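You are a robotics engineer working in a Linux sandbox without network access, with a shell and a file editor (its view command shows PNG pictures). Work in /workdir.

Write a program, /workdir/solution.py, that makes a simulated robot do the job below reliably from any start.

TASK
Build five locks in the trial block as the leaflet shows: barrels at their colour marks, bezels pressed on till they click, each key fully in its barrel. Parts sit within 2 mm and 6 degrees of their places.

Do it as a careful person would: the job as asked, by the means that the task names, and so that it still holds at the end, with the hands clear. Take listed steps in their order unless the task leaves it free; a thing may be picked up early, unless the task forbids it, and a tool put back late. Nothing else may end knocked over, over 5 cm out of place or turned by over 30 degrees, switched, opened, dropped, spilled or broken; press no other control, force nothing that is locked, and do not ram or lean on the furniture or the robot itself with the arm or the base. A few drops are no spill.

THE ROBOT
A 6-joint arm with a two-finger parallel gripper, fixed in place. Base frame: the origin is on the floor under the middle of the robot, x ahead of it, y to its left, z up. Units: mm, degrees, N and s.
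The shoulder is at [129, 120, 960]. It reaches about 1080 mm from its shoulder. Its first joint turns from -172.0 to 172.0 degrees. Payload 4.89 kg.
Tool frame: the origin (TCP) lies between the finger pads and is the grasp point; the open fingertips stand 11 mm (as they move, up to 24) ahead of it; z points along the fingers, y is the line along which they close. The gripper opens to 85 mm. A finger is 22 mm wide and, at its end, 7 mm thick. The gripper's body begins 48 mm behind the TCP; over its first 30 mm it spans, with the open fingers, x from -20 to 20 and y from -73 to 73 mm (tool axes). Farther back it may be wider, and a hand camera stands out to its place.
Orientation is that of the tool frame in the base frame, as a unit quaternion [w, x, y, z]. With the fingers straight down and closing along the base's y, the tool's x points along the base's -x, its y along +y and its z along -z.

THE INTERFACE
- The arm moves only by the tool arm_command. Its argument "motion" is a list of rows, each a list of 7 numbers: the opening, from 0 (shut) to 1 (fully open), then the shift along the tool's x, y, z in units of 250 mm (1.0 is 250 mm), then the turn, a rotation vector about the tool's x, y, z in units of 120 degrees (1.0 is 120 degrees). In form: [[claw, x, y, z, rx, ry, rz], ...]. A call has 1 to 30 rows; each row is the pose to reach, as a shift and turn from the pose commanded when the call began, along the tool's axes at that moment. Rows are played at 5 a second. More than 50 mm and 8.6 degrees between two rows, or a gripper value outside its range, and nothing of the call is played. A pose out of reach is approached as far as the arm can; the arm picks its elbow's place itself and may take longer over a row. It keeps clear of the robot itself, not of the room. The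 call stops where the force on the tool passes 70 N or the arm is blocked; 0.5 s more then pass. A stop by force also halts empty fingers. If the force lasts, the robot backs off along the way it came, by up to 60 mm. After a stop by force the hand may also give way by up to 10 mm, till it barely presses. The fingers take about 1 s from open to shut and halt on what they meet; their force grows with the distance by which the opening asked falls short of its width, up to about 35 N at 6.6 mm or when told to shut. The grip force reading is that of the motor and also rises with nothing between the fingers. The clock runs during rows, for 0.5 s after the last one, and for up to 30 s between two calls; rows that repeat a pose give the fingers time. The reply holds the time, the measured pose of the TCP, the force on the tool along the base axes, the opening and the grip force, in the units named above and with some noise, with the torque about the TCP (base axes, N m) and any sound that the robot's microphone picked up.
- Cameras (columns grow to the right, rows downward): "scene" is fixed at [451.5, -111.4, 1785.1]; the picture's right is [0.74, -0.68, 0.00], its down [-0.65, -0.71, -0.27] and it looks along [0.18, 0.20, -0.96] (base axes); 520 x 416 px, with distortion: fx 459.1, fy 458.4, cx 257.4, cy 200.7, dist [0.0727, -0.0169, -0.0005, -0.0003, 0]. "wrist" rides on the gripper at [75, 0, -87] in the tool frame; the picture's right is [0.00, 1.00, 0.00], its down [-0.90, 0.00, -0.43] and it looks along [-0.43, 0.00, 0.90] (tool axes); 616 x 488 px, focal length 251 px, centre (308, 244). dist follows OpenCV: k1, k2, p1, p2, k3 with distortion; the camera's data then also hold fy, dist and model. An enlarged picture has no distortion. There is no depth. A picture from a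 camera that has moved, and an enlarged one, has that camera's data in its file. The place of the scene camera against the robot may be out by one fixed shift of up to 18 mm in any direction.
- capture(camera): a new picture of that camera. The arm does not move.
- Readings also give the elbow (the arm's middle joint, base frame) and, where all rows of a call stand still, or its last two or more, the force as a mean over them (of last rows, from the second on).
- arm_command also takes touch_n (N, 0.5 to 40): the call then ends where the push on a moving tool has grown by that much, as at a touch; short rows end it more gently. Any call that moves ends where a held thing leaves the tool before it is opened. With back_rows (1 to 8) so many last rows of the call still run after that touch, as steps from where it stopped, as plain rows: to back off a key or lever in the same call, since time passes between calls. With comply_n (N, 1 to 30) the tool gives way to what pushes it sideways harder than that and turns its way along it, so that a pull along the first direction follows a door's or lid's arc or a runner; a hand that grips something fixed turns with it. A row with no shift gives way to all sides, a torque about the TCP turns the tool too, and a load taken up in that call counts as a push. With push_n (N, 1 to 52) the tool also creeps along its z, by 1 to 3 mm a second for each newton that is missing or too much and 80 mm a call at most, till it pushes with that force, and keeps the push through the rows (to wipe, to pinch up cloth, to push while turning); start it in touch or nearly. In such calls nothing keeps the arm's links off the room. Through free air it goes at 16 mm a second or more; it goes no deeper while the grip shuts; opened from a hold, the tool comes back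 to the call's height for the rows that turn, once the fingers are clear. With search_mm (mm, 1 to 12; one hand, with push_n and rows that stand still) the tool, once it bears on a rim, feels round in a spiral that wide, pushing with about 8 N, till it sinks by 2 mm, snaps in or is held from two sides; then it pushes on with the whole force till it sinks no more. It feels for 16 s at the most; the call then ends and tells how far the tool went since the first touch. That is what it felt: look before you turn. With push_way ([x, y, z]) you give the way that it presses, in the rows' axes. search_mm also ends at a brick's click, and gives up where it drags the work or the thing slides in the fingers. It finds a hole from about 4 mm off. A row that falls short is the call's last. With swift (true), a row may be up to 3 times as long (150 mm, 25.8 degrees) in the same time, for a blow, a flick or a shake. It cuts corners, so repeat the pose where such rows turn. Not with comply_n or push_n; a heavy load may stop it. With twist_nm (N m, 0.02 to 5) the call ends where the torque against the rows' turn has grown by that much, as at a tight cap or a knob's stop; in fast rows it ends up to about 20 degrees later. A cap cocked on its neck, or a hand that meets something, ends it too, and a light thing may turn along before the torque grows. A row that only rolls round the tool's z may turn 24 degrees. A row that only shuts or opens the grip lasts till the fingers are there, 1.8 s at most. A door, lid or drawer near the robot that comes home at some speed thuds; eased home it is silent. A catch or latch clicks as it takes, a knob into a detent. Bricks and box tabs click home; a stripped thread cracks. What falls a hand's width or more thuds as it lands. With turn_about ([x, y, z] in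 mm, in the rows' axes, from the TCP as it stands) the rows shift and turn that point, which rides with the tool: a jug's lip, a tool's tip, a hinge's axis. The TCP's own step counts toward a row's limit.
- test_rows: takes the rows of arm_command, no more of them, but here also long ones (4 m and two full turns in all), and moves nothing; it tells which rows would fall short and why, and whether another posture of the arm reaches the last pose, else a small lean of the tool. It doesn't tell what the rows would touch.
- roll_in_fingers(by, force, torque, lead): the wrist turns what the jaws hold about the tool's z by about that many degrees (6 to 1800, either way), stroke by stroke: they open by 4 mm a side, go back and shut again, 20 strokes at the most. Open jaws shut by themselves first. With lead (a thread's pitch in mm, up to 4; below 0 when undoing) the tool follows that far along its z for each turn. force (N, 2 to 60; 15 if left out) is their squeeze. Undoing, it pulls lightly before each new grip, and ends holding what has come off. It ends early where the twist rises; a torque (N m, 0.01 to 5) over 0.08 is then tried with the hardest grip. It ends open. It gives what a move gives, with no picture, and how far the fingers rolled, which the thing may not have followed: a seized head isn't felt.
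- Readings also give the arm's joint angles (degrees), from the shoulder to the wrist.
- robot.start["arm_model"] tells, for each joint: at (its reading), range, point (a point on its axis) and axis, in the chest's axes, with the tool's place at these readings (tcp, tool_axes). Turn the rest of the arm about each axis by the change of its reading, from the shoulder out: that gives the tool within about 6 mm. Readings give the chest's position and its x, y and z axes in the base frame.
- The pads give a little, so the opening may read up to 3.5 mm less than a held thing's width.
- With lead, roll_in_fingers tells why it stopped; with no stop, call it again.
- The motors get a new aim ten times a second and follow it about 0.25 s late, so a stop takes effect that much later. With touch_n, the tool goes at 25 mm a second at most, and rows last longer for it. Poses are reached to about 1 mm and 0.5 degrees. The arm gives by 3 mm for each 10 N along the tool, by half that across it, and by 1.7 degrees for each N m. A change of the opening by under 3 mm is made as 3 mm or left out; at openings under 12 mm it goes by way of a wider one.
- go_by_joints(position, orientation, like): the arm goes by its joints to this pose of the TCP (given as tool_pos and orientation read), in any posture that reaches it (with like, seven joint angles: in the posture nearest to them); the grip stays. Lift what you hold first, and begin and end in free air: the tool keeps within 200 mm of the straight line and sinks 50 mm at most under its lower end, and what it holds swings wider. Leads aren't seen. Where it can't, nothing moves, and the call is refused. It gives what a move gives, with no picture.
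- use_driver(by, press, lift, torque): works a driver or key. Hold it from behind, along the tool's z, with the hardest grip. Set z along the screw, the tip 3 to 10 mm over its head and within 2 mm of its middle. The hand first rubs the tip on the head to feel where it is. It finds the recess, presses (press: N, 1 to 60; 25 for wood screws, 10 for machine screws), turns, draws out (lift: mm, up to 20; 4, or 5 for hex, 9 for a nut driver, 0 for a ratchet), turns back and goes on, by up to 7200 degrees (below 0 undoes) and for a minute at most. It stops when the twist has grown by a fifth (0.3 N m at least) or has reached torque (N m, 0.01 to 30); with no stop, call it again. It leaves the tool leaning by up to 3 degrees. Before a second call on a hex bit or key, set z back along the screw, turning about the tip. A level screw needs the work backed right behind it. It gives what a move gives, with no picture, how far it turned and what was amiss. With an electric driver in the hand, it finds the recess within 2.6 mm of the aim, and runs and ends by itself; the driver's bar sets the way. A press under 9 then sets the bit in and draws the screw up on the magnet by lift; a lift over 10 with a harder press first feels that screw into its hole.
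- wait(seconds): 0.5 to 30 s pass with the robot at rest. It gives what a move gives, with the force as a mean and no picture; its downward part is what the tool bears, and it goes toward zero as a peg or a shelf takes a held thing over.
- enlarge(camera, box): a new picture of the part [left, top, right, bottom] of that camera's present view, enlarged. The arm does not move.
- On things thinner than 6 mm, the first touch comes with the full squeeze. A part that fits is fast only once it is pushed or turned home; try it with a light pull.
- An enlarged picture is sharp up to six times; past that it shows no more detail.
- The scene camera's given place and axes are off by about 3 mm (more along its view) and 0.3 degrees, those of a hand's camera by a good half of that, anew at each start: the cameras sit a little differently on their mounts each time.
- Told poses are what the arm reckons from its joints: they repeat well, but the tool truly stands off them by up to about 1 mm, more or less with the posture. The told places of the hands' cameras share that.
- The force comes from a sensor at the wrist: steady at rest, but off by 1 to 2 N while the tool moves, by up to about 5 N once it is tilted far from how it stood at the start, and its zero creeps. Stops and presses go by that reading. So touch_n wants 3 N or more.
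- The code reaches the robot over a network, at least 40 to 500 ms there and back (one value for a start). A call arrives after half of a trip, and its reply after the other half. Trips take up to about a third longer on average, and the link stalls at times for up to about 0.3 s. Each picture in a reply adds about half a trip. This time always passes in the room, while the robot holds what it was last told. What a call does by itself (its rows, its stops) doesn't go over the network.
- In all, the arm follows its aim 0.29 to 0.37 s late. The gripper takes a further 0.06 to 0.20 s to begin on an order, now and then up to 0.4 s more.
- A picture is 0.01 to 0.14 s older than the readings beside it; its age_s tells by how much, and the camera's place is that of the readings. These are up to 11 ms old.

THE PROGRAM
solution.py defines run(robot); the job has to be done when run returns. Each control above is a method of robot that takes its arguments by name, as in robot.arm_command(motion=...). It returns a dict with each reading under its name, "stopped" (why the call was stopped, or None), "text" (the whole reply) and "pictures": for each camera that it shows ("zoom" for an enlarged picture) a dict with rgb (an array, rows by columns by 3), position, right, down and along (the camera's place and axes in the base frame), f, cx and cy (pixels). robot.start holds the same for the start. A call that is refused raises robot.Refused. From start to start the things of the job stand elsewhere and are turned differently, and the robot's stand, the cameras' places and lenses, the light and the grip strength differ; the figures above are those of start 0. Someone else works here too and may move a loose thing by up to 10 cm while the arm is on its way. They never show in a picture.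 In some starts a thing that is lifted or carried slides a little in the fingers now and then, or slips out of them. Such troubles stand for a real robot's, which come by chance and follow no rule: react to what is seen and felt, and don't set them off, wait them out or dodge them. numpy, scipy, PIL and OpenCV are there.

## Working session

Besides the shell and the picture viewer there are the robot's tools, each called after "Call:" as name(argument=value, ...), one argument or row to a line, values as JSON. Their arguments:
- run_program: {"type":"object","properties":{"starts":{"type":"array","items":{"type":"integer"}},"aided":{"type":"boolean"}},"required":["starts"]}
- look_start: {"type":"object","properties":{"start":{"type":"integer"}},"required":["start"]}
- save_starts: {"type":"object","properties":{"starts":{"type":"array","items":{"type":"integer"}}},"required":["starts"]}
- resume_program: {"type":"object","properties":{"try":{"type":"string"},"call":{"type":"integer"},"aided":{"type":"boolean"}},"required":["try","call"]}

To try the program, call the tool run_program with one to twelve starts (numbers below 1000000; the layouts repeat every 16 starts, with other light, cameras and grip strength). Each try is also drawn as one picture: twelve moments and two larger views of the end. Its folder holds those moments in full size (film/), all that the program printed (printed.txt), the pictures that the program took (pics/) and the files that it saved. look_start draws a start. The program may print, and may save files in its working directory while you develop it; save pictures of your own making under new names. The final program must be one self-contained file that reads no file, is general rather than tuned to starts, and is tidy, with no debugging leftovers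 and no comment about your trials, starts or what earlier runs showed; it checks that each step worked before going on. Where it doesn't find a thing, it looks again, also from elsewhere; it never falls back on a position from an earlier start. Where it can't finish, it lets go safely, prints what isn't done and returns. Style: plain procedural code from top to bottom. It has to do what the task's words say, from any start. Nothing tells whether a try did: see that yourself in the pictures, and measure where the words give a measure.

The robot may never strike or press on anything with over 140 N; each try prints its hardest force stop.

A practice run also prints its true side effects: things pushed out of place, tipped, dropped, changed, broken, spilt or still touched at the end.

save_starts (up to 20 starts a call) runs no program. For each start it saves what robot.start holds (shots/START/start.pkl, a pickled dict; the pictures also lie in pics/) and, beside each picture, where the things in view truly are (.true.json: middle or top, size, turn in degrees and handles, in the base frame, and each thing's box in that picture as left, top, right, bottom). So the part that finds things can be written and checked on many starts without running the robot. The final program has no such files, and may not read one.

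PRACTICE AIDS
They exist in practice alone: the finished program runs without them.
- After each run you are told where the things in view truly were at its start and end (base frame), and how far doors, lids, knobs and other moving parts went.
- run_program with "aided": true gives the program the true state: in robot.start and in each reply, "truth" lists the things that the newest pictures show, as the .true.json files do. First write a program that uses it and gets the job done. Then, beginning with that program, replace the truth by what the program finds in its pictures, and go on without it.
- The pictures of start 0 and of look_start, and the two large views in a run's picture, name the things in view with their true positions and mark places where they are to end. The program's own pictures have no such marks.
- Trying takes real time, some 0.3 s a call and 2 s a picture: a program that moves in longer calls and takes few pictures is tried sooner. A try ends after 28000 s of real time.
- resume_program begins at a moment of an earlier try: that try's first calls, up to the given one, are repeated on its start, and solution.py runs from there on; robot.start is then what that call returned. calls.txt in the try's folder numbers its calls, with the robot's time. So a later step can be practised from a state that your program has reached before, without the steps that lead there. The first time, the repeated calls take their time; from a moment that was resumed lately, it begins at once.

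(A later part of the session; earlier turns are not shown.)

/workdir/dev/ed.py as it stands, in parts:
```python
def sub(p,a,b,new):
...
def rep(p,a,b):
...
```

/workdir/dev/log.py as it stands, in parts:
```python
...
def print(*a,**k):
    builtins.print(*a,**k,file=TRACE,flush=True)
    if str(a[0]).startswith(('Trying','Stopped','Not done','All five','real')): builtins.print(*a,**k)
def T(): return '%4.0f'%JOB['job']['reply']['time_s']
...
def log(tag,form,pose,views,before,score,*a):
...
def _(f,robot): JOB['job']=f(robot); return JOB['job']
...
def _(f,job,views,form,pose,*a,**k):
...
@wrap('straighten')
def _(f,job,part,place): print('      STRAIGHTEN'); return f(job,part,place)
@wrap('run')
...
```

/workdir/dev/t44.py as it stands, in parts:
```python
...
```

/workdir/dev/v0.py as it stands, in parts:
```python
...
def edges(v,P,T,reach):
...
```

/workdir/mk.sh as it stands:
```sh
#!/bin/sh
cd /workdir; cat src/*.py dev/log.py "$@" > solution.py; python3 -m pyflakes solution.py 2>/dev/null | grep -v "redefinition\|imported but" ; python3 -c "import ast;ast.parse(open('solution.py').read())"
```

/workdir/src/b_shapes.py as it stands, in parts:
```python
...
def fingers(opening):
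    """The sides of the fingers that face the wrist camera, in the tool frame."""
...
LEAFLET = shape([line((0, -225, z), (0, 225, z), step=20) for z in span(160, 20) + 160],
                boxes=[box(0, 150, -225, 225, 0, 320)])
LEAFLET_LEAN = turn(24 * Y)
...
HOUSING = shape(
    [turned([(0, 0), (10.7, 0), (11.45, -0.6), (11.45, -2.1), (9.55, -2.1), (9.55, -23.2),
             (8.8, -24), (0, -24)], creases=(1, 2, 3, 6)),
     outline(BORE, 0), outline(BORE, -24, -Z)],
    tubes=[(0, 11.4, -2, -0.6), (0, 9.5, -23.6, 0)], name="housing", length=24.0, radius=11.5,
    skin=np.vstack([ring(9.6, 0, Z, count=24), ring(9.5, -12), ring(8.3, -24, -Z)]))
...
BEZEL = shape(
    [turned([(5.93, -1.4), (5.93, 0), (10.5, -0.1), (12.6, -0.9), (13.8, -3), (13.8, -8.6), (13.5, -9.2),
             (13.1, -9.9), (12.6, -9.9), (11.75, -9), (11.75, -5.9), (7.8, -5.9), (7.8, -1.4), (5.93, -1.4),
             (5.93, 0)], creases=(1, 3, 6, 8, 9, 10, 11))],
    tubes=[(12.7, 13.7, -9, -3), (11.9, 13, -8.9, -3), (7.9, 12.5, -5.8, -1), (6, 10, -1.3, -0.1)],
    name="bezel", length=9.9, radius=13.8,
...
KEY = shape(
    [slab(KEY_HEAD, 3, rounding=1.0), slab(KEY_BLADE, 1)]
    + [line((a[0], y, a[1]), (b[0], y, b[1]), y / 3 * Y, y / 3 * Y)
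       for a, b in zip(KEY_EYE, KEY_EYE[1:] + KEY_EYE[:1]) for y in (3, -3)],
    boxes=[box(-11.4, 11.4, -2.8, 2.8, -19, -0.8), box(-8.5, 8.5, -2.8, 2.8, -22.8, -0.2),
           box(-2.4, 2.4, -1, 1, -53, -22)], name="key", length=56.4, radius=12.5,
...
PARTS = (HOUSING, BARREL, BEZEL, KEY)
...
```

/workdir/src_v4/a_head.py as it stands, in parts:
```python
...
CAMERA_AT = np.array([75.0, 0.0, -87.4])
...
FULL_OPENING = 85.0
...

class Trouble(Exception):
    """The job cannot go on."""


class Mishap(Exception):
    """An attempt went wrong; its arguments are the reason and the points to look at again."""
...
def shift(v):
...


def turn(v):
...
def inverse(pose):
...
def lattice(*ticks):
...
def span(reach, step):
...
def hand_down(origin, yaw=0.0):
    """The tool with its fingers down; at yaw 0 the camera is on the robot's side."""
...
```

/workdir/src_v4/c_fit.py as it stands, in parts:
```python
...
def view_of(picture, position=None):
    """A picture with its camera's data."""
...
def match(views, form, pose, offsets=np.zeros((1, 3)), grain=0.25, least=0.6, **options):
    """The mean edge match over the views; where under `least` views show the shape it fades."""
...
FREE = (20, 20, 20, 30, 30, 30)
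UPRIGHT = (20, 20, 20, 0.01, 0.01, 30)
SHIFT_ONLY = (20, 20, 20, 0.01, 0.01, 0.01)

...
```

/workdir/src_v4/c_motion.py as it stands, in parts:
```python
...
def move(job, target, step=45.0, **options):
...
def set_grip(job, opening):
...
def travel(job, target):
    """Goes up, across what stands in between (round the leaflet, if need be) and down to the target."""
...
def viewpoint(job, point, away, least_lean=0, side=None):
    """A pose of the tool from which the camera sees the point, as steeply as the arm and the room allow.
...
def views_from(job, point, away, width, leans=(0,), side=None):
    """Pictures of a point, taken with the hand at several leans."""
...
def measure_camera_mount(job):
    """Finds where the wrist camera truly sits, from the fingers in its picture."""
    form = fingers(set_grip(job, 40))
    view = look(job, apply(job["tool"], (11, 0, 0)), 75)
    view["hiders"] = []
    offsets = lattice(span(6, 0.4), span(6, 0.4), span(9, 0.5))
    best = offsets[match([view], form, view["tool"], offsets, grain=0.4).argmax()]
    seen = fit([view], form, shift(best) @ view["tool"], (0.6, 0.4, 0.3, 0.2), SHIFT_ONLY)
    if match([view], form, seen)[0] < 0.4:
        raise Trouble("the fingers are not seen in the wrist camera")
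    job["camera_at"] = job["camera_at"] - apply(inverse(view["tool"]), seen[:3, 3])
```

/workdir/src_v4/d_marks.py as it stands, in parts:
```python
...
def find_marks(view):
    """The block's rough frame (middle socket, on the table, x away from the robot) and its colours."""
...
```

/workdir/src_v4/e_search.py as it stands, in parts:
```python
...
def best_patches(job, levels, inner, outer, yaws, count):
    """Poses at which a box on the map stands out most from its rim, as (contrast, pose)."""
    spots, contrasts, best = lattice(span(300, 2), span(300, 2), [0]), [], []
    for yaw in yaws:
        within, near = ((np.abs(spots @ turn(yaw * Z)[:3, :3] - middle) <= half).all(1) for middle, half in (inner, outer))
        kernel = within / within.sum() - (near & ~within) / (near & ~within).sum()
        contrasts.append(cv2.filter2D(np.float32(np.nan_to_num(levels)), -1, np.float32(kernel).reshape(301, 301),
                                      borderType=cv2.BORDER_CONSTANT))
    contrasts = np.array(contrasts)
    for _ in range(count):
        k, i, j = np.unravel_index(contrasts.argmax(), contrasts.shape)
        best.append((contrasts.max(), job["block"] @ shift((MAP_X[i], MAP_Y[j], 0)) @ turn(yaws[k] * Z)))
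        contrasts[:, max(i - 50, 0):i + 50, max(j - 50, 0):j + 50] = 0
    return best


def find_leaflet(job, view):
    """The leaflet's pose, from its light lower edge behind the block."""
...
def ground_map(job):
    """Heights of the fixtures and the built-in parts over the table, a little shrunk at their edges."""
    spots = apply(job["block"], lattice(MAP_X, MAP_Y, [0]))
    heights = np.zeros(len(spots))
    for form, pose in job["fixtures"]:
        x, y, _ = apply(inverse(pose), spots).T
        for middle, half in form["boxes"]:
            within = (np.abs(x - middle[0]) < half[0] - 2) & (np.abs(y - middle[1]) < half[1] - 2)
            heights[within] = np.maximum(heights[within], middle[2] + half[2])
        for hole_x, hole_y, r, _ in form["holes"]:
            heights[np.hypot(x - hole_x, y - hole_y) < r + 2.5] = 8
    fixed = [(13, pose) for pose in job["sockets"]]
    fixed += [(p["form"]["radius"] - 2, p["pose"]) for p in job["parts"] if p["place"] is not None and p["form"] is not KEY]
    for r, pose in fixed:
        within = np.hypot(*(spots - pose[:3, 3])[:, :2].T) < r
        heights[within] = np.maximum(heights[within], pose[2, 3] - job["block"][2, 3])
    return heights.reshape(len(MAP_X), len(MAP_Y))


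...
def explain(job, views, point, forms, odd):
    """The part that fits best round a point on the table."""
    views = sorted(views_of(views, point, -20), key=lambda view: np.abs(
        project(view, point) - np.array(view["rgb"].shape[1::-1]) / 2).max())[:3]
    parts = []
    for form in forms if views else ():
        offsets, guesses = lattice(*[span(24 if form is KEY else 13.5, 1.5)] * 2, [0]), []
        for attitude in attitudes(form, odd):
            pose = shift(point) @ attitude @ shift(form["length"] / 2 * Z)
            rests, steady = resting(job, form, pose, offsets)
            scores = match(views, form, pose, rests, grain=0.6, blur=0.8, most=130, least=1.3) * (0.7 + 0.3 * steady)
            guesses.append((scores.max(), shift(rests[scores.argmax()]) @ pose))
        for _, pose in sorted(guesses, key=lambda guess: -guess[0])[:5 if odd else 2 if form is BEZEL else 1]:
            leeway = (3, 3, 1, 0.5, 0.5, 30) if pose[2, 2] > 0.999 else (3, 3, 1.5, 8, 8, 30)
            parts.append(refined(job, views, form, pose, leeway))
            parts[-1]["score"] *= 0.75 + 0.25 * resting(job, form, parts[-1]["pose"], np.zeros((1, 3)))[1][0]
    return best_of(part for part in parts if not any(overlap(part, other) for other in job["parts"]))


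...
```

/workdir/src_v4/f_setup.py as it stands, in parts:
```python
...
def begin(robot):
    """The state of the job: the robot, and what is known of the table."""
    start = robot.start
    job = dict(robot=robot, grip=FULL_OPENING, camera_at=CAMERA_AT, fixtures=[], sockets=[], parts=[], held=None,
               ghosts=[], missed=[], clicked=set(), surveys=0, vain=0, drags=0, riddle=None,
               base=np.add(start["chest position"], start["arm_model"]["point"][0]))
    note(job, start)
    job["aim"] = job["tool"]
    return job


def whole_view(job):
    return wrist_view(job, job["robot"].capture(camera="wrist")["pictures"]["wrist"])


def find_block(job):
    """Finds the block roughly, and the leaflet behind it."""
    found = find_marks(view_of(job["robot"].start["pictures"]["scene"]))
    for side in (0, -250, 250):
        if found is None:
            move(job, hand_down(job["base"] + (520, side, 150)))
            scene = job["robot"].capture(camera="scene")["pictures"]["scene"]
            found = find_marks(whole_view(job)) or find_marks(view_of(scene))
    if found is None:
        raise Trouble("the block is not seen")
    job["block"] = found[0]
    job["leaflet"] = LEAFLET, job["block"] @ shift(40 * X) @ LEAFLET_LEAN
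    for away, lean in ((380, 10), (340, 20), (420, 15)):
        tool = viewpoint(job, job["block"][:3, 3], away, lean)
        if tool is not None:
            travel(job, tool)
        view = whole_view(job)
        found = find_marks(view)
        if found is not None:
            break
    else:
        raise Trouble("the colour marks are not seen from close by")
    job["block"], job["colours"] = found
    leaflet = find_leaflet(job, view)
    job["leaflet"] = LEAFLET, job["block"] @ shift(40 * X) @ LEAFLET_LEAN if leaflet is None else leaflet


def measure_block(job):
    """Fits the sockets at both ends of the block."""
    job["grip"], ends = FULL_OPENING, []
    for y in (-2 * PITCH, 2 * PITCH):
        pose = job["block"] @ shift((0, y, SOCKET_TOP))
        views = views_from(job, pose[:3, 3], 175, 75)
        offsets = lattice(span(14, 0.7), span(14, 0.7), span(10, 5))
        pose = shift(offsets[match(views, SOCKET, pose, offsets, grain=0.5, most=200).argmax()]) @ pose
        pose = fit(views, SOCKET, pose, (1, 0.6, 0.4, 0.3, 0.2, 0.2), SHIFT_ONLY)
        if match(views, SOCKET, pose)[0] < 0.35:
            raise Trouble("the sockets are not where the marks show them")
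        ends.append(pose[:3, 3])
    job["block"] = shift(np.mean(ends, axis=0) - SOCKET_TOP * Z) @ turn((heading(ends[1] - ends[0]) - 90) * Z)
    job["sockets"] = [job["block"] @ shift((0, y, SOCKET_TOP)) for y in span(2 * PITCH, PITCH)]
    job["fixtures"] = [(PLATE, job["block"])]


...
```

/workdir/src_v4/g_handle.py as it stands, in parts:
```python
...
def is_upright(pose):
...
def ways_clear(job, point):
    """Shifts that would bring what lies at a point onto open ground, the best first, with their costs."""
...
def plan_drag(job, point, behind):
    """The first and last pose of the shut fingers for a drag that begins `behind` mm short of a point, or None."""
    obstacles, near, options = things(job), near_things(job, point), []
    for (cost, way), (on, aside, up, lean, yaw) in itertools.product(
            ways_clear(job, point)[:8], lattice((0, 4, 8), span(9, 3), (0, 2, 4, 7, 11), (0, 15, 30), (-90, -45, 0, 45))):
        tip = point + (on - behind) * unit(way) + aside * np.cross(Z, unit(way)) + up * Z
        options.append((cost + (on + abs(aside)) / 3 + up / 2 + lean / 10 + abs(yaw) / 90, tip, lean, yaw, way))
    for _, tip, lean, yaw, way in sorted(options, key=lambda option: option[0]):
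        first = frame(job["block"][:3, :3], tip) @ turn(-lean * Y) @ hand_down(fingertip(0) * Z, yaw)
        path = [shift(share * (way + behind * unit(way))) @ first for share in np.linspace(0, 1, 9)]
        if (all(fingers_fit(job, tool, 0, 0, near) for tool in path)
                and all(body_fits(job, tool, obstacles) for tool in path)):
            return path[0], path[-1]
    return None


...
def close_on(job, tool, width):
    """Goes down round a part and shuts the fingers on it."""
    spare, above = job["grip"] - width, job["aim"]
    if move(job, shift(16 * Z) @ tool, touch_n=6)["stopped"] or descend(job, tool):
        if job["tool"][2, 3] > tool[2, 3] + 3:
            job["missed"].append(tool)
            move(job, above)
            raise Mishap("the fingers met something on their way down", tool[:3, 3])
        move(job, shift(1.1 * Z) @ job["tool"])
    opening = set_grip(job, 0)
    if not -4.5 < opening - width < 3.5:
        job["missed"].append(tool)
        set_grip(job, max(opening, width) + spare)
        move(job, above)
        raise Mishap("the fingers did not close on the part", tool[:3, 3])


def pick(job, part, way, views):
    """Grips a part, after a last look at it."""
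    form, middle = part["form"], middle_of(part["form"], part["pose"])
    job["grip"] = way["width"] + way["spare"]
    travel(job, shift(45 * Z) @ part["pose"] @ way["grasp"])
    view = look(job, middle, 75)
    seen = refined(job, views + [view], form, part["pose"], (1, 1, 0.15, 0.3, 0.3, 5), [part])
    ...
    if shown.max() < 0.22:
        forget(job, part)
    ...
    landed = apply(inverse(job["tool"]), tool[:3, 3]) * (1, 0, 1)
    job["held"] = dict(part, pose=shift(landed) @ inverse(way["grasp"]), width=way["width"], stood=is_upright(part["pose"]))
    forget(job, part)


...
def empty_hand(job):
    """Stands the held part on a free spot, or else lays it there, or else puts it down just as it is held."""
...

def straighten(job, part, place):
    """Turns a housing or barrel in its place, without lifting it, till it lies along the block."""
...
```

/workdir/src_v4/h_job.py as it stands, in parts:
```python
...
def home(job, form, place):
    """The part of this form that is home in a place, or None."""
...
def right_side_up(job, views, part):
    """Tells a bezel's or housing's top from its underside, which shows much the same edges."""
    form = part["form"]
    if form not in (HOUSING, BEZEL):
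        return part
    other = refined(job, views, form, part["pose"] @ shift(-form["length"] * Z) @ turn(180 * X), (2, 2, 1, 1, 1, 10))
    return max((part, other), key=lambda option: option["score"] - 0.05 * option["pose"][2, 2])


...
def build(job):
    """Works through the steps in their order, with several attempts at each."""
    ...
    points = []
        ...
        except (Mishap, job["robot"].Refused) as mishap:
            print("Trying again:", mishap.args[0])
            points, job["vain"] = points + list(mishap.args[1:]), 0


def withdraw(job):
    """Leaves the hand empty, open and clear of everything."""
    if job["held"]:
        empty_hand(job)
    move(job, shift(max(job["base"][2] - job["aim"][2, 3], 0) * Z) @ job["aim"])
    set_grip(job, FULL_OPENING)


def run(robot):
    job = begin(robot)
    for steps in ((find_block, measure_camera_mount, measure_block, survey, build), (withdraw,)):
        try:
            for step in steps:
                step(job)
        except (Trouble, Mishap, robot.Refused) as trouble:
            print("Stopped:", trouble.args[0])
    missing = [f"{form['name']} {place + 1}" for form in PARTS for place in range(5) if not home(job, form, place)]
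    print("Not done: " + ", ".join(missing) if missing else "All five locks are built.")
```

```bash
cd /workdir && sed -n 45,107p runs/028_start80/trace.txt | cut -c1-200; echo; grep -n -A32 "== housing 4" runs/028_start74/trace.txt | cut -c1-200
```

```text
      plan 0.9s cost 17.6 spare 12 w 23 pick tilt 48 yaw 90 put tilt 40 yaw -0 [-5.8  0.  17.5]
      plan 0.1s cost 6.1 spare 12 w 19 pick tilt 2 yaw -82 put tilt 4 yaw 90 [-16.9   0.   18.6]
 261 #22  pick housing [724.8 -67.9 751. ] d [-0.3 -0.1  0.1] turn [  0.3   0.  165. ] tilt 86.7 yaw 8.5 score 0.41 grey
      shut 6.4
Trying again: the fingers did not close on the part
 285 SURVEY 6 views 2s gone new lacking []
 285 == housing 4
 291 #24  INSPECTED housing [724.7 -68.7 750.5] d [-0.4 -1.  -0.3] turn [ -3.1   1.8 165.8] tilt 86.3 yaw 6.0 score 0.45 grey
      plan 1.5s NONE
      plan 1.0s NONE
      plan 1.2s NONE
      plan 1.0s cost 17.6 spare 12 w 23 pick tilt 48 yaw 90 put tilt 40 yaw -0 [-5.8  0.  17.5]
      plan 0.0s cost 5.9 spare 12 w 19 pick tilt 1 yaw 95 put tilt 3 yaw -90 [16.9  0.  18.6]
 310 #25  pick housing [724.5 -68.4 750.7] d [-0.2  0.3  0.1] turn [-0.   0.1  7.5] tilt 86.4 yaw 6.5 score 0.45 grey
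      shut 17.6
 324 #26  held housing [655.  351.9 787.1] d [-0.  -0.   0.1] turn [0.3 0.3 9.5] tilt 87.7 yaw 0.8 score 0.72 open 17.6 SLID
 327 #27  held housing [655.1 351.3 786.5] d [ 0.  0. -0.] turn [0. 0. 0.] tilt 88.0 yaw 0.7 score 0.72 open 17.6 
      target [0. 0. 0.] short 0 tilt 4 yaw -90
      down set_down [ 0.4  0.1 -0.8] [-0.2, 0.4, 0.4] TOUCH
 336 == housing 4
 342 #29  INSPECTED housing [655.9 351.9 751. ] d [ 0.4  0.1 -0.6] turn [ 0.8 -2.3 66.3] tilt 85.7 yaw -85.8 score 0.46 grey
      plan 0.6s cost 17.0 spare 12 w 23 pick tilt 46 yaw 91 put tilt 40 yaw -0 [-5.8  0.  17.5]
 356 #30  pick housing [655.9 351.9 751. ] d [ 0.  0. -0.] turn [-0.1  0.  60. ] tilt 85.7 yaw -1.8 score 0.40 grey
      shut 20.8
 368 #31  held housing [758.9 339.4 797.9] d [ 3.2 -0.  -1.3] turn [ 0.  12.6  0. ] tilt 12.5 yaw 0.1 score 0.63 open 21.2 SLID
Trying again: a housing sits too askew in the fingers
 375 #32  held housing [667.3 339.9 786.2] d [0. 0. 0.] turn [ 0.1  0.  -0. ] tilt 87.9 yaw 1.7 score 0.52 open 21.2 
      target [0. 0. 0.] short 0 tilt 35 yaw 0
      down set_down [ 0.1  0.  -0.5] [-0.5, 0.7, 1.0] TOUCH
 384 == housing 4
 388 #34  INSPECTED housing [667.8 339.3 750.8] d [ 0.3 -0.5 -0.8] turn [ -3.9  -3.4 104. ] tilt 83.5 yaw -88.6 score 0.46 grey
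      plan 0.7s cost 15.3 spare 12 w 23 pick tilt 43 yaw -0 put tilt 40 yaw -2 [-5.8 -0.  17.5]
 401 #35  pick housing [667.8 339.3 750.8] d [-0. -0.  0.] turn [-0.  -0.2 15. ] tilt 83.5 yaw -86.8 score 0.37 grey
      shut 21.2
 412 #36  held housing [755.3 339.8 799.6] d [ 0. -0. -0.] turn [ 1.3 -0.5 -0. ] tilt 1.4 yaw -77.9 score 0.68 open 21.2 
      target [0. 0. 0.] short 0 tilt 41 yaw -2
      down set_down [0.2 0.4 0.7] [0.1, -1.0, -0.3] TOUCH
 420 == housing 4
 424 #38  INSPECTED housing [756.3 340.1 764.2] d [ 0.8  0.3 -0.1] turn [ 0.1 -0.2  8.7] tilt 0.2 yaw -69.3 score 0.71 grey
      plan 0.0s cost 0.1 spare 12 w 23 pick tilt 0 yaw -2 put tilt 0 yaw -23 [-0.  -0.  17.2]
 426 #39  pick housing [756.4 339.9 764.3] d [ 0.1 -0.1  0.1] turn [ 0.1 -0.   0.1] tilt 0.3 yaw -69.2 score 0.68 grey
      shut 20.8
 437 #40  held housing [815.5  51.2 818.7] d [-0.1 -0.   0. ] turn [ 0.5 -0.1  0. ] tilt 0.3 yaw -89.9 score 0.71 open 20.8 
      target [-0.2 -0.1  0. ] short 0 tilt 1 yaw -23
      down insert [ 0.5 -0.1 11.9] [-0.4, -0.1, -0.6] TOUCH
      push 7  [ 0.7 -0.2  0.1] [-0.1, -0.9, 5.6]  
 453 #41  see_seat housing [815.   52.1 782.7] d [-0.2  0.4 -0.7] turn [0.4 0.  0.6] tilt 0.4 yaw -89.5 score 0.74 grey
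 453 == barrel 0
 459 #44  INSPECTED barrel [567.1 125.4 746.9] d [-0.3  0.1 -0.9] turn [-0.7  1.1 77.1] tilt 87.2 yaw 85.3 score 0.44 white
      plan 0.1s NONE
      plan 0.6s NONE
      plan 0.5s NONE
      plan 0.6s NONE
      plan 1.0s cost 21.0 spare 12 w 14 pick tilt 48 yaw 90 put tilt 40 yaw -0 [-8.5  0.  18.9]
      plan 0.1s cost 4.9 spare 12 w 12 pick tilt 3 yaw -4 put tilt 2 yaw -90 [18.   0.  20.2]
 475 #45  pick barrel [567.2 125.4 747. ] d [0.  0.  0.1] turn [0. 0. 0.] tilt 87.3 yaw 85.3 score 0.43 white
      shut 0.0
Trying again: the fingers did not close on the part
      peak [551. 170. 752.] ('barrel', 'white', 0.32, 87)
 497 SURVEY 6 views 7s gone barw0.44/87[584. 124. 746.] new barw0.32/87[556. 173. 747.] lacking []
 497 == barrel 0
 521 #48  INSPECTED barrel [567.9 185.5 747.6] d [ 0.4  0.4 -0.6] turn [-0.9 -3.5  1.6] tilt 83.0 yaw -86.0 score 0.38 white
      plan 1.2s cost 19.8 spare 12 w 14 pick tilt 48 yaw 46 put tilt 35 yaw 82 [-8.3  0.  18.8]

40: 200 == housing 4
41- 205 #22  INSPECTED housing [771.  290.7 747.3] d [  0.4 -24.4  -4.2] turn [161.  -80.3   1.6] tilt 94.6 yaw 5.9 score 0.46 grey
42-      plan 2.5s NONE
43-      plan 2.5s NONE
44-      plan 2.7s NONE
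45-      plan 1.5s cost 17.6 spare 12 w 23 pick tilt 48 yaw 90 put tilt 40 yaw -0 [-5.8  0.  17.5]
46-      plan 0.1s cost 6.3 spare 12 w 19 pick tilt 5 yaw 89 put tilt 3 yaw -90 [17.  -0.  20.1]
47- 226 #23  pick housing [771.  290.7 747.3] d [ 0. -0.  0.] turn [-0.1  0.1 -0. ] tilt 94.6 yaw 6.0 score 0.41 grey
48-      shut 21.2
49- 240 #24  held housing [714.1 401.2 786.6] d [-0.1 -0.9  0.1] turn [  0.1   5.  -55.8] tilt 93.1 yaw -7.6 score 0.37 open 21.2 SLID
50- 242 #25  held housing [713.6 402.  785.9] d [-0.  0. -0.] turn [-0.1  0.  -0. ] tilt 88.3 yaw 3.9 score 0.33 open 21.2 
51-      target [0. 0. 0.] short 0 tilt 7 yaw -90
52-      down set_down [ 0.  -0.1  1.2] [1.0, -0.4, 0.9] TOUCH
53: 250 == housing 4
54- 255 #27  INSPECTED housing [713.8 378.3 749.7] d [ -0.2 -23.9  -1.3] turn [174.5  40.4  -9.6] tilt 85.8 yaw 63.0 score 0.46 grey
55-      plan 0.6s cost 18.0 spare 12 w 23 pick tilt 36 yaw -91 put tilt 50 yaw 2 [-5.9 -0.  17.6]
56- 268 #28  pick housing [713.8 378.3 749.7] d [ 0.  0. -0.] turn [ 0.1  0.4 60. ] tilt 86.2 yaw -2.9 score 0.42 grey
57-      shut 21.2
58- 280 #29  held housing [813.8 370.1 799.2] d [ 0.1 -0.  -0.1] turn [-0.5  1.1  0. ] tilt 1.0 yaw -0.1 score 0.58 open 21.2 
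59-      target [0. 0. 0.] short 0 tilt 51 yaw 2
60-      down set_down [-0.1 -0.4  0.5] [0.5, -1.1, -0.6] TOUCH
61: 287 == housing 4
62- 290 #31  INSPECTED housing [813.3 369.7 763.9] d [-0.7 -0.5  0.1] turn [ 0.   0.3 25. ] tilt 0.3 yaw 25.0 score 0.78 grey
63-      plan 0.1s cost 0.4 spare 12 w 23 pick tilt 0 yaw -43 put tilt 0 yaw 23 [-0.   0.  17.2]
64- 293 #32  pick housing [813.3 369.7 764. ] d [0. 0. 0.] turn [ 0.1  0.1 -0.1] tilt 0.4 yaw 24.9 score 0.75 grey
65-      shut 20.8
66- 303 #33  held housing [913.8 101.9 818. ] d [0.2 0.1 0.6] turn [ 0.7  0.1 -0. ] tilt 0.8 yaw 89.7 score 0.76 open 20.8 
67-      target [ 0.2 -0.1  0. ] short 0 tilt 1 yaw 23
68-      down insert [ 0.1 -0.2  0.8] [-0.2, -0.4, 2.8] 
69- 313 #34  see_seat housing [914.2 101.9 782.9] d [ 0.2 -0.3 -0. ] turn [ 0.1  0.1 -0. ] tilt 0.1 yaw 90.0 score 0.84 grey
70- 313 == barrel 0
71- 318 #36  INSPECTED barrel [715.3 194.  781.6] d [-0.1 -0.2 -0.7] turn [-0.  -0.   1.8] tilt 0.3 yaw -81.4 score 0.91 white
72-      plan 0.2s cost 0.8 spare 12 w 14 pick tilt 0 yaw -3 put tilt 0 yaw -11 [-0.  -0.  16.9]
73- 320 #37  pick barrel [715.5 193.9 781.5] d [ 0.2 -0.1 -0.1] turn [ 0.1 -0.  -0.4] tilt 0.3 yaw -81.8 score 0.88 white
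74-      shut 14.4
75- 331 #38  held barrel [ 914.3 -121.7  836.6] d [ 0.2 -0.1  0.2] turn [-0.   0.2  0. ] tilt 0.5 yaw -89.6 score 0.63 open 14.4 
76-      target [ 0.6 -0.1  0. ] short 4.5 tilt 0 yaw -11
77-      down insert [-0.4  0.1  4.7] [-0.3, -0.4, -0.1] 
78- 342 #39  see_seat barrel [ 914.4 -122.3  786.6] d [ 0.4 -0.5 -0.3] turn [ 0.2  0.1 -2.1] tilt 0.2 yaw 87.9 score 0.82 white
79- 342 == barrel 1
80- 348 #41  INSPECTED barrel [672.6 229.7 773.8] d [-0.7  0.2 -0.5] turn [-0.1 -0.1  0.2] tilt 0.1 yaw 70.8 score 0.79 blue
81-      plan 0.2s cost 0.8 spare 12 w 14 pick tilt 0 yaw -8 put tilt 0 yaw 11 [-0.   0.  16.9]
82- 350 #42  pick barrel [673.4 229.5 773.8] d [ 0.9 -0.2 -0. ] turn [ 0.  -0.   0.2] tilt 0.1 yaw 70.9 score 0.77 blue
83-      shut 14.4
84- 361 #43  held barrel [914.1 -66.4 835.2] d [ 0.1 -0.   0.1] turn [-0.1  0.5 -0. ] tilt 0.7 yaw 90.0 score 0.82 open 14.4 
85-      target [ 0.3 -0.   0. ] short 4.5 tilt 0 yaw 11
86-      down insert [0.1 0.3 4.6] [0.0, -0.1, 0.2] 
87- 371 #44  see_seat barrel [914.5 -65.8 786.8] d [ 0.5  0.  -0.1] turn [ 0.2 -0.1  0.2] tilt 0.2 yaw -89.8 score 0.88 blue
88- 371 == barrel 2
89- 376 #46  INSPECTED barrel [773.1  48.1 781. ] d [ 0.1 -0.1 -0.7] turn [ 0.1 -0.1  0.9] tilt 0.1 yaw 42.9 score 0.90 green
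90-      plan 0.3s cost 1.0 spare 12 w 14 pick tilt 0 yaw -36 put tilt 0 yaw 11 [-0.   0.  16.9]
91- 379 #47  pick barrel [773.3  48.1 781. ] d [ 0.2 -0.   0. ] turn [ 0.1 -0.1 -0.5] tilt 0.3 yaw 42.4 score 0.85 green
92-      shut 14.4
93- 388 #48  held barrel [914.3 -10.2 836.2] d [0.3 0.  0.6] turn [-0.2  0.4 -0. ] tilt 0.6 yaw -90.0 score 0.81 open 14.4 
```

```bash
cd /workdir && ls runs/028_start80 | head -20; grep -n "" runs/028_start80/calls.txt | awk -F'[ :]+' '1' | sed -n '/ 26[0-9]\.[0-9] s/p;/ 47[4-9]\.[0-9] s/p' | cut -c1-260 | head -30; head -3 runs/028_start80/calls.txt | cut -c1-250
```

```text
calls.txt
film
film.png
log.pkl
pics
printed.txt
solution.py
states.pkl
surveys.pkl
trace.txt
139:139 261.4 s arm_command
140:140 261.7 s enlarge
141:141 263.9 s arm_command
142:142 266.2 s arm_command
143:143 267.9 s arm_command
232:232 474.7 s arm_command
233:233 475.0 s enlarge
234:234 477.8 s arm_command
1 3.1 s arm_command
2 3.4 s capture
3 7.5 s arm_command
```

```bash
cd /workdir && sed -n '138,147p;231,239p' runs/028_start80/calls.txt; ls runs/028_start80/pics | grep "^1[45]\|^2[34]"; cat dev/t48.py
```

```text
138 242.6 s enlarge
139 261.4 s arm_command
140 261.7 s enlarge
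141 263.9 s arm_command
142 266.2 s arm_command
143 267.9 s arm_command
144 270.7 s arm_command
145 271.8 s arm_command
146 275.0 s arm_command
147 275.3 s enlarge
231 459.0 s enlarge
232 474.7 s arm_command
233 475.0 s enlarge
234 477.8 s arm_command
235 480.1 s arm_command
236 481.8 s arm_command
237 483.7 s arm_command
238 484.9 s arm_command
239 486.6 s arm_command
140_zoom.json
140_zoom.png
142_zoom.json
142_zoom.png
145_zoom.json
145_zoom.png
151_zoom.json
151_zoom.png
157_zoom.json
157_zoom.png
231_zoom.json
231_zoom.png
236_zoom.json
236_zoom.png
242_zoom.json
242_zoom.png
245_zoom.json
245_zoom.png
247_zoom.json
247_zoom.png
exec(open('/workdir/dev/t44.py').read().split("# replay")[0])
run=sys.argv[1]; L,get=logs(run); ims=[]; w=float(sys.argv[2])
for k in map(int,sys.argv[3:]):
    tag,f,p,vs=get(k); print(k,tag,len(vs))
    for v in (vs*2)[-2:]: ims+=[crop(v,middle_of(f,p),[],w),crop(v,middle_of(f,p),[(f,p)],w)]
mont(ims,4,'pics/a.png',0.9)
```

```bash
cd /workdir && python3 dev/t48.py runs/028_start80 90 22 24 45 48
```

```text
22 pick 3
24 INSPECTED 2
45 pick 3
48 INSPECTED 3
```

View /workdir/pics/a.png

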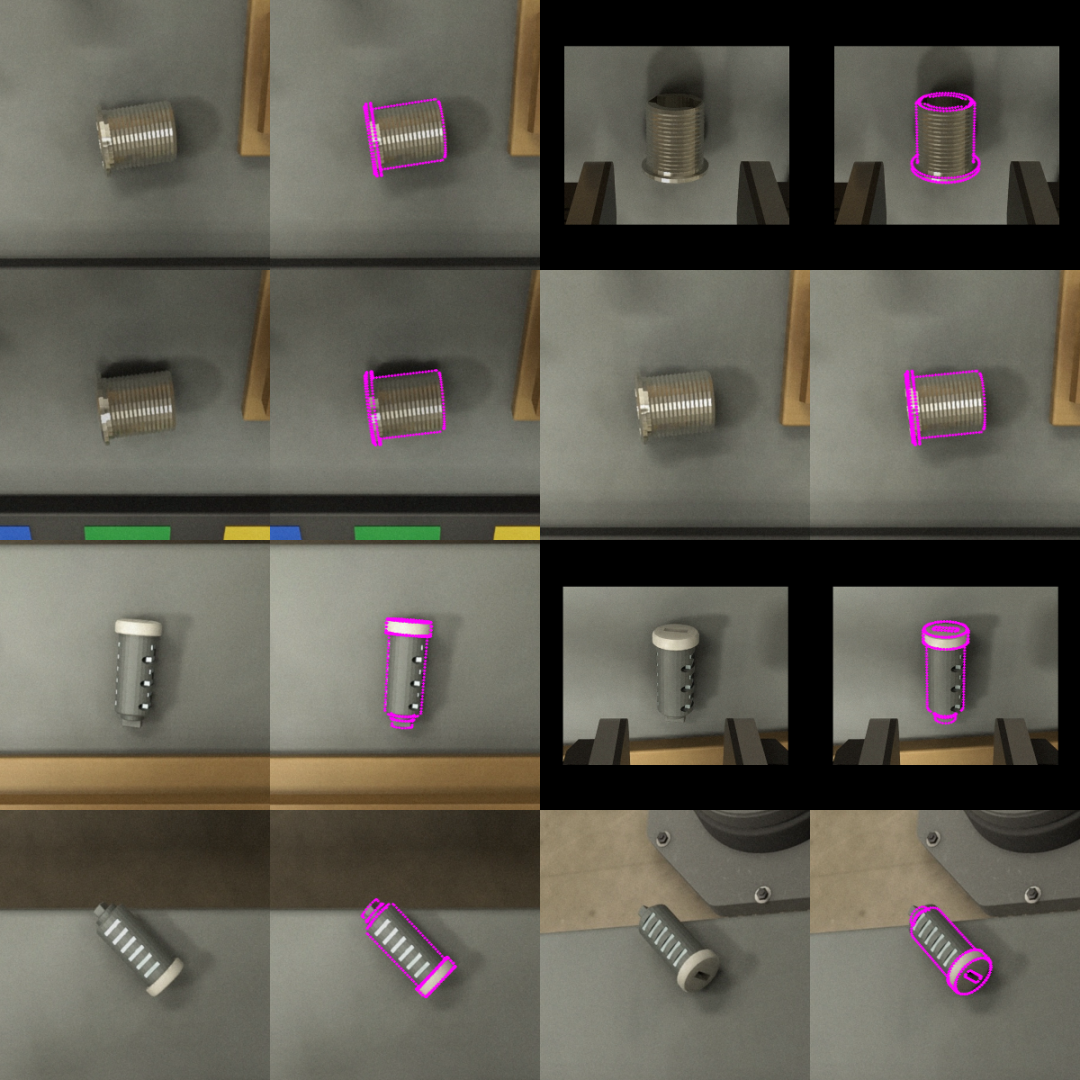

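```bash
cd /workdir && cat dev/ed.py && awk 'length>118 {print FILENAME": "FNR": "length}' src/*.py; python3 -m pyflakes --version; python3 -m pycodestyle --version; python3 -m flake8 --version
```

```text
def sub(p,a,b,new):
    s=open(p).read(); i=s.index(a); j=s.index(b,i) if b else len(s); open(p,'w').write(s[:i]+new+s[j:])
def rep(p,a,b):
    s=open(p).read(); assert a in s,a; open(p,'w').write(s.replace(a,b))
src/e_search.py: 22: 123
src/e_search.py: 73: 124
src/e_search.py: 219: 120
src/g_handle.py: 181: 122
src/g_handle.py: 237: 124
python3.13: No module named pyflakes
python3.13: No module named pycodestyle
python3.13: No module named flake8
```

```bash
cd /workdir && cat > dev/e1.py <<'EOF'
exec(open('/workdir/dev/ed.py').read())
p='src/h_job.py'
rep(p,'''    """Tells a bezel's or housing's top from its underside, which shows much the same edges."""
    form = part["form"]
    if form not in (HOUSING, BEZEL):
        return part
''','''    """Tells the top of a bezel or a standing housing from its underside, which shows much the same edges."""
    form = part["form"]
    if not (form is BEZEL or (form is HOUSING and abs(part["pose"][2, 2]) > 0.7)):
        return part
''')
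sub(p,'def withdraw(job):',None,'''def withdraw(job):
    """Leaves the hand empty, open and clear of everything."""
    if job["held"]:
        empty_hand(job)
    move(job, shift(max(job["base"][2] - job["aim"][2, 3], 0) * Z) @ job["aim"])
    set_grip(job, FULL_OPENING)


def succeeds(step, job):
    """Gives a step three attempts; tells whether one of them worked."""
    for job["attempt"] in range(3):
        try:
            step(job)
            return True
        except (Mishap, job["robot"].Refused) as mishap:
            print("That did not work:", mishap.args[0])
    return False


def run(robot):
    job = begin(robot)
    if all(succeeds(step, job) for step in (find_block, read_marks, measure_camera_mount, measure_block, survey)):
        build(job)
    succeeds(withdraw, job)
    missing = [f"{form['name']} {place + 1}" for form in PARTS for place in range(5) if not home(job, form, place)]
    print("Not done: " + ", ".join(missing) if missing else "All five locks are built.")
''')
rep(p,'''            print("Trying again:", mishap.args[0])''','''            print("That did not work:", mishap.args[0])''')
p='src/a_head.py'
rep(p,'''class Trouble(Exception):
    """The job cannot go on."""


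''','')
p='src/f_setup.py'
sub(p,'def find_block(job):','def measure_block','''def book_block(job, block, leaflet=None):
    """Notes where the block stands; a leaflet that is not seen is taken to stand right behind it."""
    job["block"] = block
    job["leaflet"] = LEAFLET, block @ shift(40 * X) @ LEAFLET_LEAN if leaflet is None else leaflet


def find_block(job):
    """Finds the block roughly: in the first picture of the scene, else with the arm at another place."""
    found = find_marks(view_of(job["robot"].start["pictures"]["scene"]))
    if found is None:
        move(job, hand_down(job["base"] + (520, (0, -250, 250)[job["attempt"]], 150)))
        scene = job["robot"].capture(camera="scene")["pictures"]["scene"]
        found = find_marks(whole_view(job)) or find_marks(view_of(scene))
    if found is None:
        raise Mishap("the block is not seen")
    book_block(job, found[0])


def read_marks(job):
    """Reads the block's colour marks from close by, and finds the leaflet behind it."""
    away, lean = ((380, 10), (340, 20), (420, 15))[job["attempt"]]
    tool = viewpoint(job, job["block"][:3, 3], away, lean)
    if tool is not None:
        travel(job, tool)
    view = whole_view(job)
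    found = find_marks(view)
    if found is None:
        raise Mishap("the colour marks are not seen from close by")
    job["block"], job["colours"] = found
    book_block(job, job["block"], find_leaflet(job, view))


''')
rep(p,'''        views = views_from(job, pose[:3, 3], 175, 75)
''','''        views = views_from(job, pose[:3, 3], 175, 75, (12 * job["attempt"],))
''')
rep(p,'raise Trouble("the sockets','raise Mishap("the sockets')
rep(p,'''    job = dict(robot=robot, grip=FULL_OPENING, camera_at=CAMERA_AT, fixtures=[], sockets=[], parts=[], held=None,
               ghosts=[], missed=[], clicked=set(), surveys=0, vain=0, drags=0, riddle=None,
               base=np.add(start["chest position"], start["arm_model"]["point"][0]))
''','''    job = dict(
        robot=robot, grip=FULL_OPENING, camera_at=CAMERA_AT,
        base=np.add(start["chest position"], start["arm_model"]["point"][0]),
        fixtures=[], sockets=[], parts=[], held=None,
        clicked=set(),      # the places at which a click was heard and not yet booked
        ghosts=[],          # the points at which a closer look found nothing
        missed=[],          # the poses of the tool at which a grip failed
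        riddle=None,        # a point at which something is seen that fits no part
        vain=0,             # how many surveys in a row found nothing new
        surveys=0, drags=0, attempt=0)
''')
p='src/c_motion.py'
rep(p,'form = fingers(set_grip(job, 40))','form = fingers(set_grip(job, (40, 34, 46)[job["attempt"]]))')
rep(p,'raise Trouble("the fingers','raise Mishap("the fingers')
p='src/e_search.py'
rep(p,'''        within, near = ((np.abs(spots @ turn(yaw * Z)[:3, :3] - middle) <= half).all(1) for middle, half in (inner, outer))
''','''        local = spots @ turn(yaw * Z)[:3, :3]
        within, near = ((np.abs(local - middle) <= half).all(1) for middle, half in (inner, outer))
''')
rep(p,'''    fixed = [(13, pose) for pose in job["sockets"]]
    fixed += [(p["form"]["radius"] - 2, p["pose"]) for p in job["parts"] if p["place"] is not None and p["form"] is not KEY]
''','''    built = [part for part in job["parts"] if part["place"] is not None and part["form"] is not KEY]
    fixed = [(13, pose) for pose in job["sockets"]] + [(part["form"]["radius"] - 2, part["pose"]) for part in built]
''')
rep(p,'''            scores = match(views, form, pose, rests, grain=0.6, blur=0.8, most=130, least=1.3) * (0.7 + 0.3 * steady)
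''','''            scores = match(views, form, pose, rests, grain=0.6, blur=0.8, most=130, least=1.3)
            scores *= 0.7 + 0.3 * steady
''')
p='src/g_handle.py'
rep(p,'''    for (cost, way), (on, aside, up, lean, yaw) in itertools.product(
            ways_clear(job, point)[:8], lattice((0, 4, 8), span(9, 3), (0, 2, 4, 7, 11), (0, 15, 30), (-90, -45, 0, 45))):
''','''    stances = lattice((0, 4, 8), span(9, 3), (0, 2, 4, 7, 11), (0, 15, 30), (-90, -45, 0, 45))
    for (cost, way), (on, aside, up, lean, yaw) in itertools.product(ways_clear(job, point)[:8], stances):
''')
rep(p,'''    job["held"] = dict(part, pose=shift(landed) @ inverse(way["grasp"]), width=way["width"], stood=is_upright(part["pose"]))
''','''    job["held"] = dict(part, pose=shift(landed) @ inverse(way["grasp"]), width=way["width"],
                       stood=is_upright(part["pose"]))
''')
rep('dev/log.py',"('Trying',","('That did',")
rep('dev/sum.sh','Trying','Trying\\|That did')
EOF
python3 dev/e1.py && grep -n "Trouble" src/*.py dev/log.py dev/inject.py; awk 'length>118 {print FILENAME": "FNR": "length}' src/*.py; ./mk.sh; cat > dev/names.py <<'EOF'
import ast,builtins,sys,symtable
src=open(sys.argv[1]).read(); t=ast.parse(src)
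top=symtable.symtable(src,'x','exec'); G={s.get_name() for s in top.get_symbols() if s.is_assigned() or s.is_imported() or s.is_namespace()}
used=set()
def walk(tb):
    for s in tb.get_symbols():
        if s.is_referenced() and (s.is_global() or tb is top):
            used.add(s.get_name())
            if s.get_name() not in G and not hasattr(builtins,s.get_name()): print('undefined',s.get_name(),tb.get_name())
        if tb is not top and s.is_local() and not s.is_referenced() and not s.get_name().startswith(('_','.')):
            if not any(s.get_name() in [x.get_name() for x in c.get_symbols()] for c in tb.get_children()): print('unused local',s.get_name(),tb.get_name())
    for c in tb.get_children(): walk(c)
walk(top); print('unused',G-used)
EOF
cat src/*.py > /tmp/f.py; python3 dev/names.py /tmp/f.py
```

```text
src/e_search.py: 220: 120
unused local z outline
unused local normal outline
unused local r distance
unused local tip note
unused local job rows_for
unused local but things
unused local ahead travel
unused local height travel
unused local point views_of
unused local margin views_of
unused local stride attitudes
unused local others located
unused local middle wiggled
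unused local form is_lacking
unused local part forget
unused local point near_things
unused local spot laid
unused local tilt laid
unused local yaw laid
unused local job seats
unused local place seats
unused local room ways_clear
unused local first plan_drag
unused local yaws empty_hand
unused local outward press
unused local place straighten
unused local depth straighten
unused local foot see_seat
unused {'run', 'UPRIGHT'}
```

```bash
cd /workdir && cat > dev/e2.py <<'EOF'
exec(open('/workdir/dev/ed.py').read())
rep('src/h_job.py','''    for job["attempt"] in range(3):
        try:''','''    for attempt in range(3):
        job["attempt"] = attempt
        try:''')
rep('src/h_job.py','straighten(job, part, place)','straighten(job, part)')
rep('src/g_handle.py','straighten(job, part, place)','straighten(job, part)')
rep('dev/log.py',"def _(f,job,part,place): print('      STRAIGHTEN'); return f(job,part,place)","def _(f,job,part): print('      STRAIGHTEN'); return f(job,part)")
rep('src/c_fit.py','UPRIGHT = (20, 20, 20, 0.01, 0.01, 30)\n','')
EOF
python3 dev/e2.py; sed -n 220p src/e_search.py; grep -n "UPRIGHT\|Trouble" dev/*.py | head; ./mk.sh
```

```text
             for swing in lattice(span(22, 11), span(22, 11), [0]) for spin in range(0, 180, 15 if form is KEY else 90)]
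dev/e1.py:41:rep(p,'''class Trouble(Exception):
dev/e1.py:83:rep(p,'raise Trouble("the sockets','raise Mishap("the sockets')
dev/e1.py:100:rep(p,'raise Trouble("the fingers','raise Mishap("the fingers')
dev/e2.py:9:rep('src/c_fit.py','UPRIGHT = (20, 20, 20, 0.01, 0.01, 30)\n','')
```

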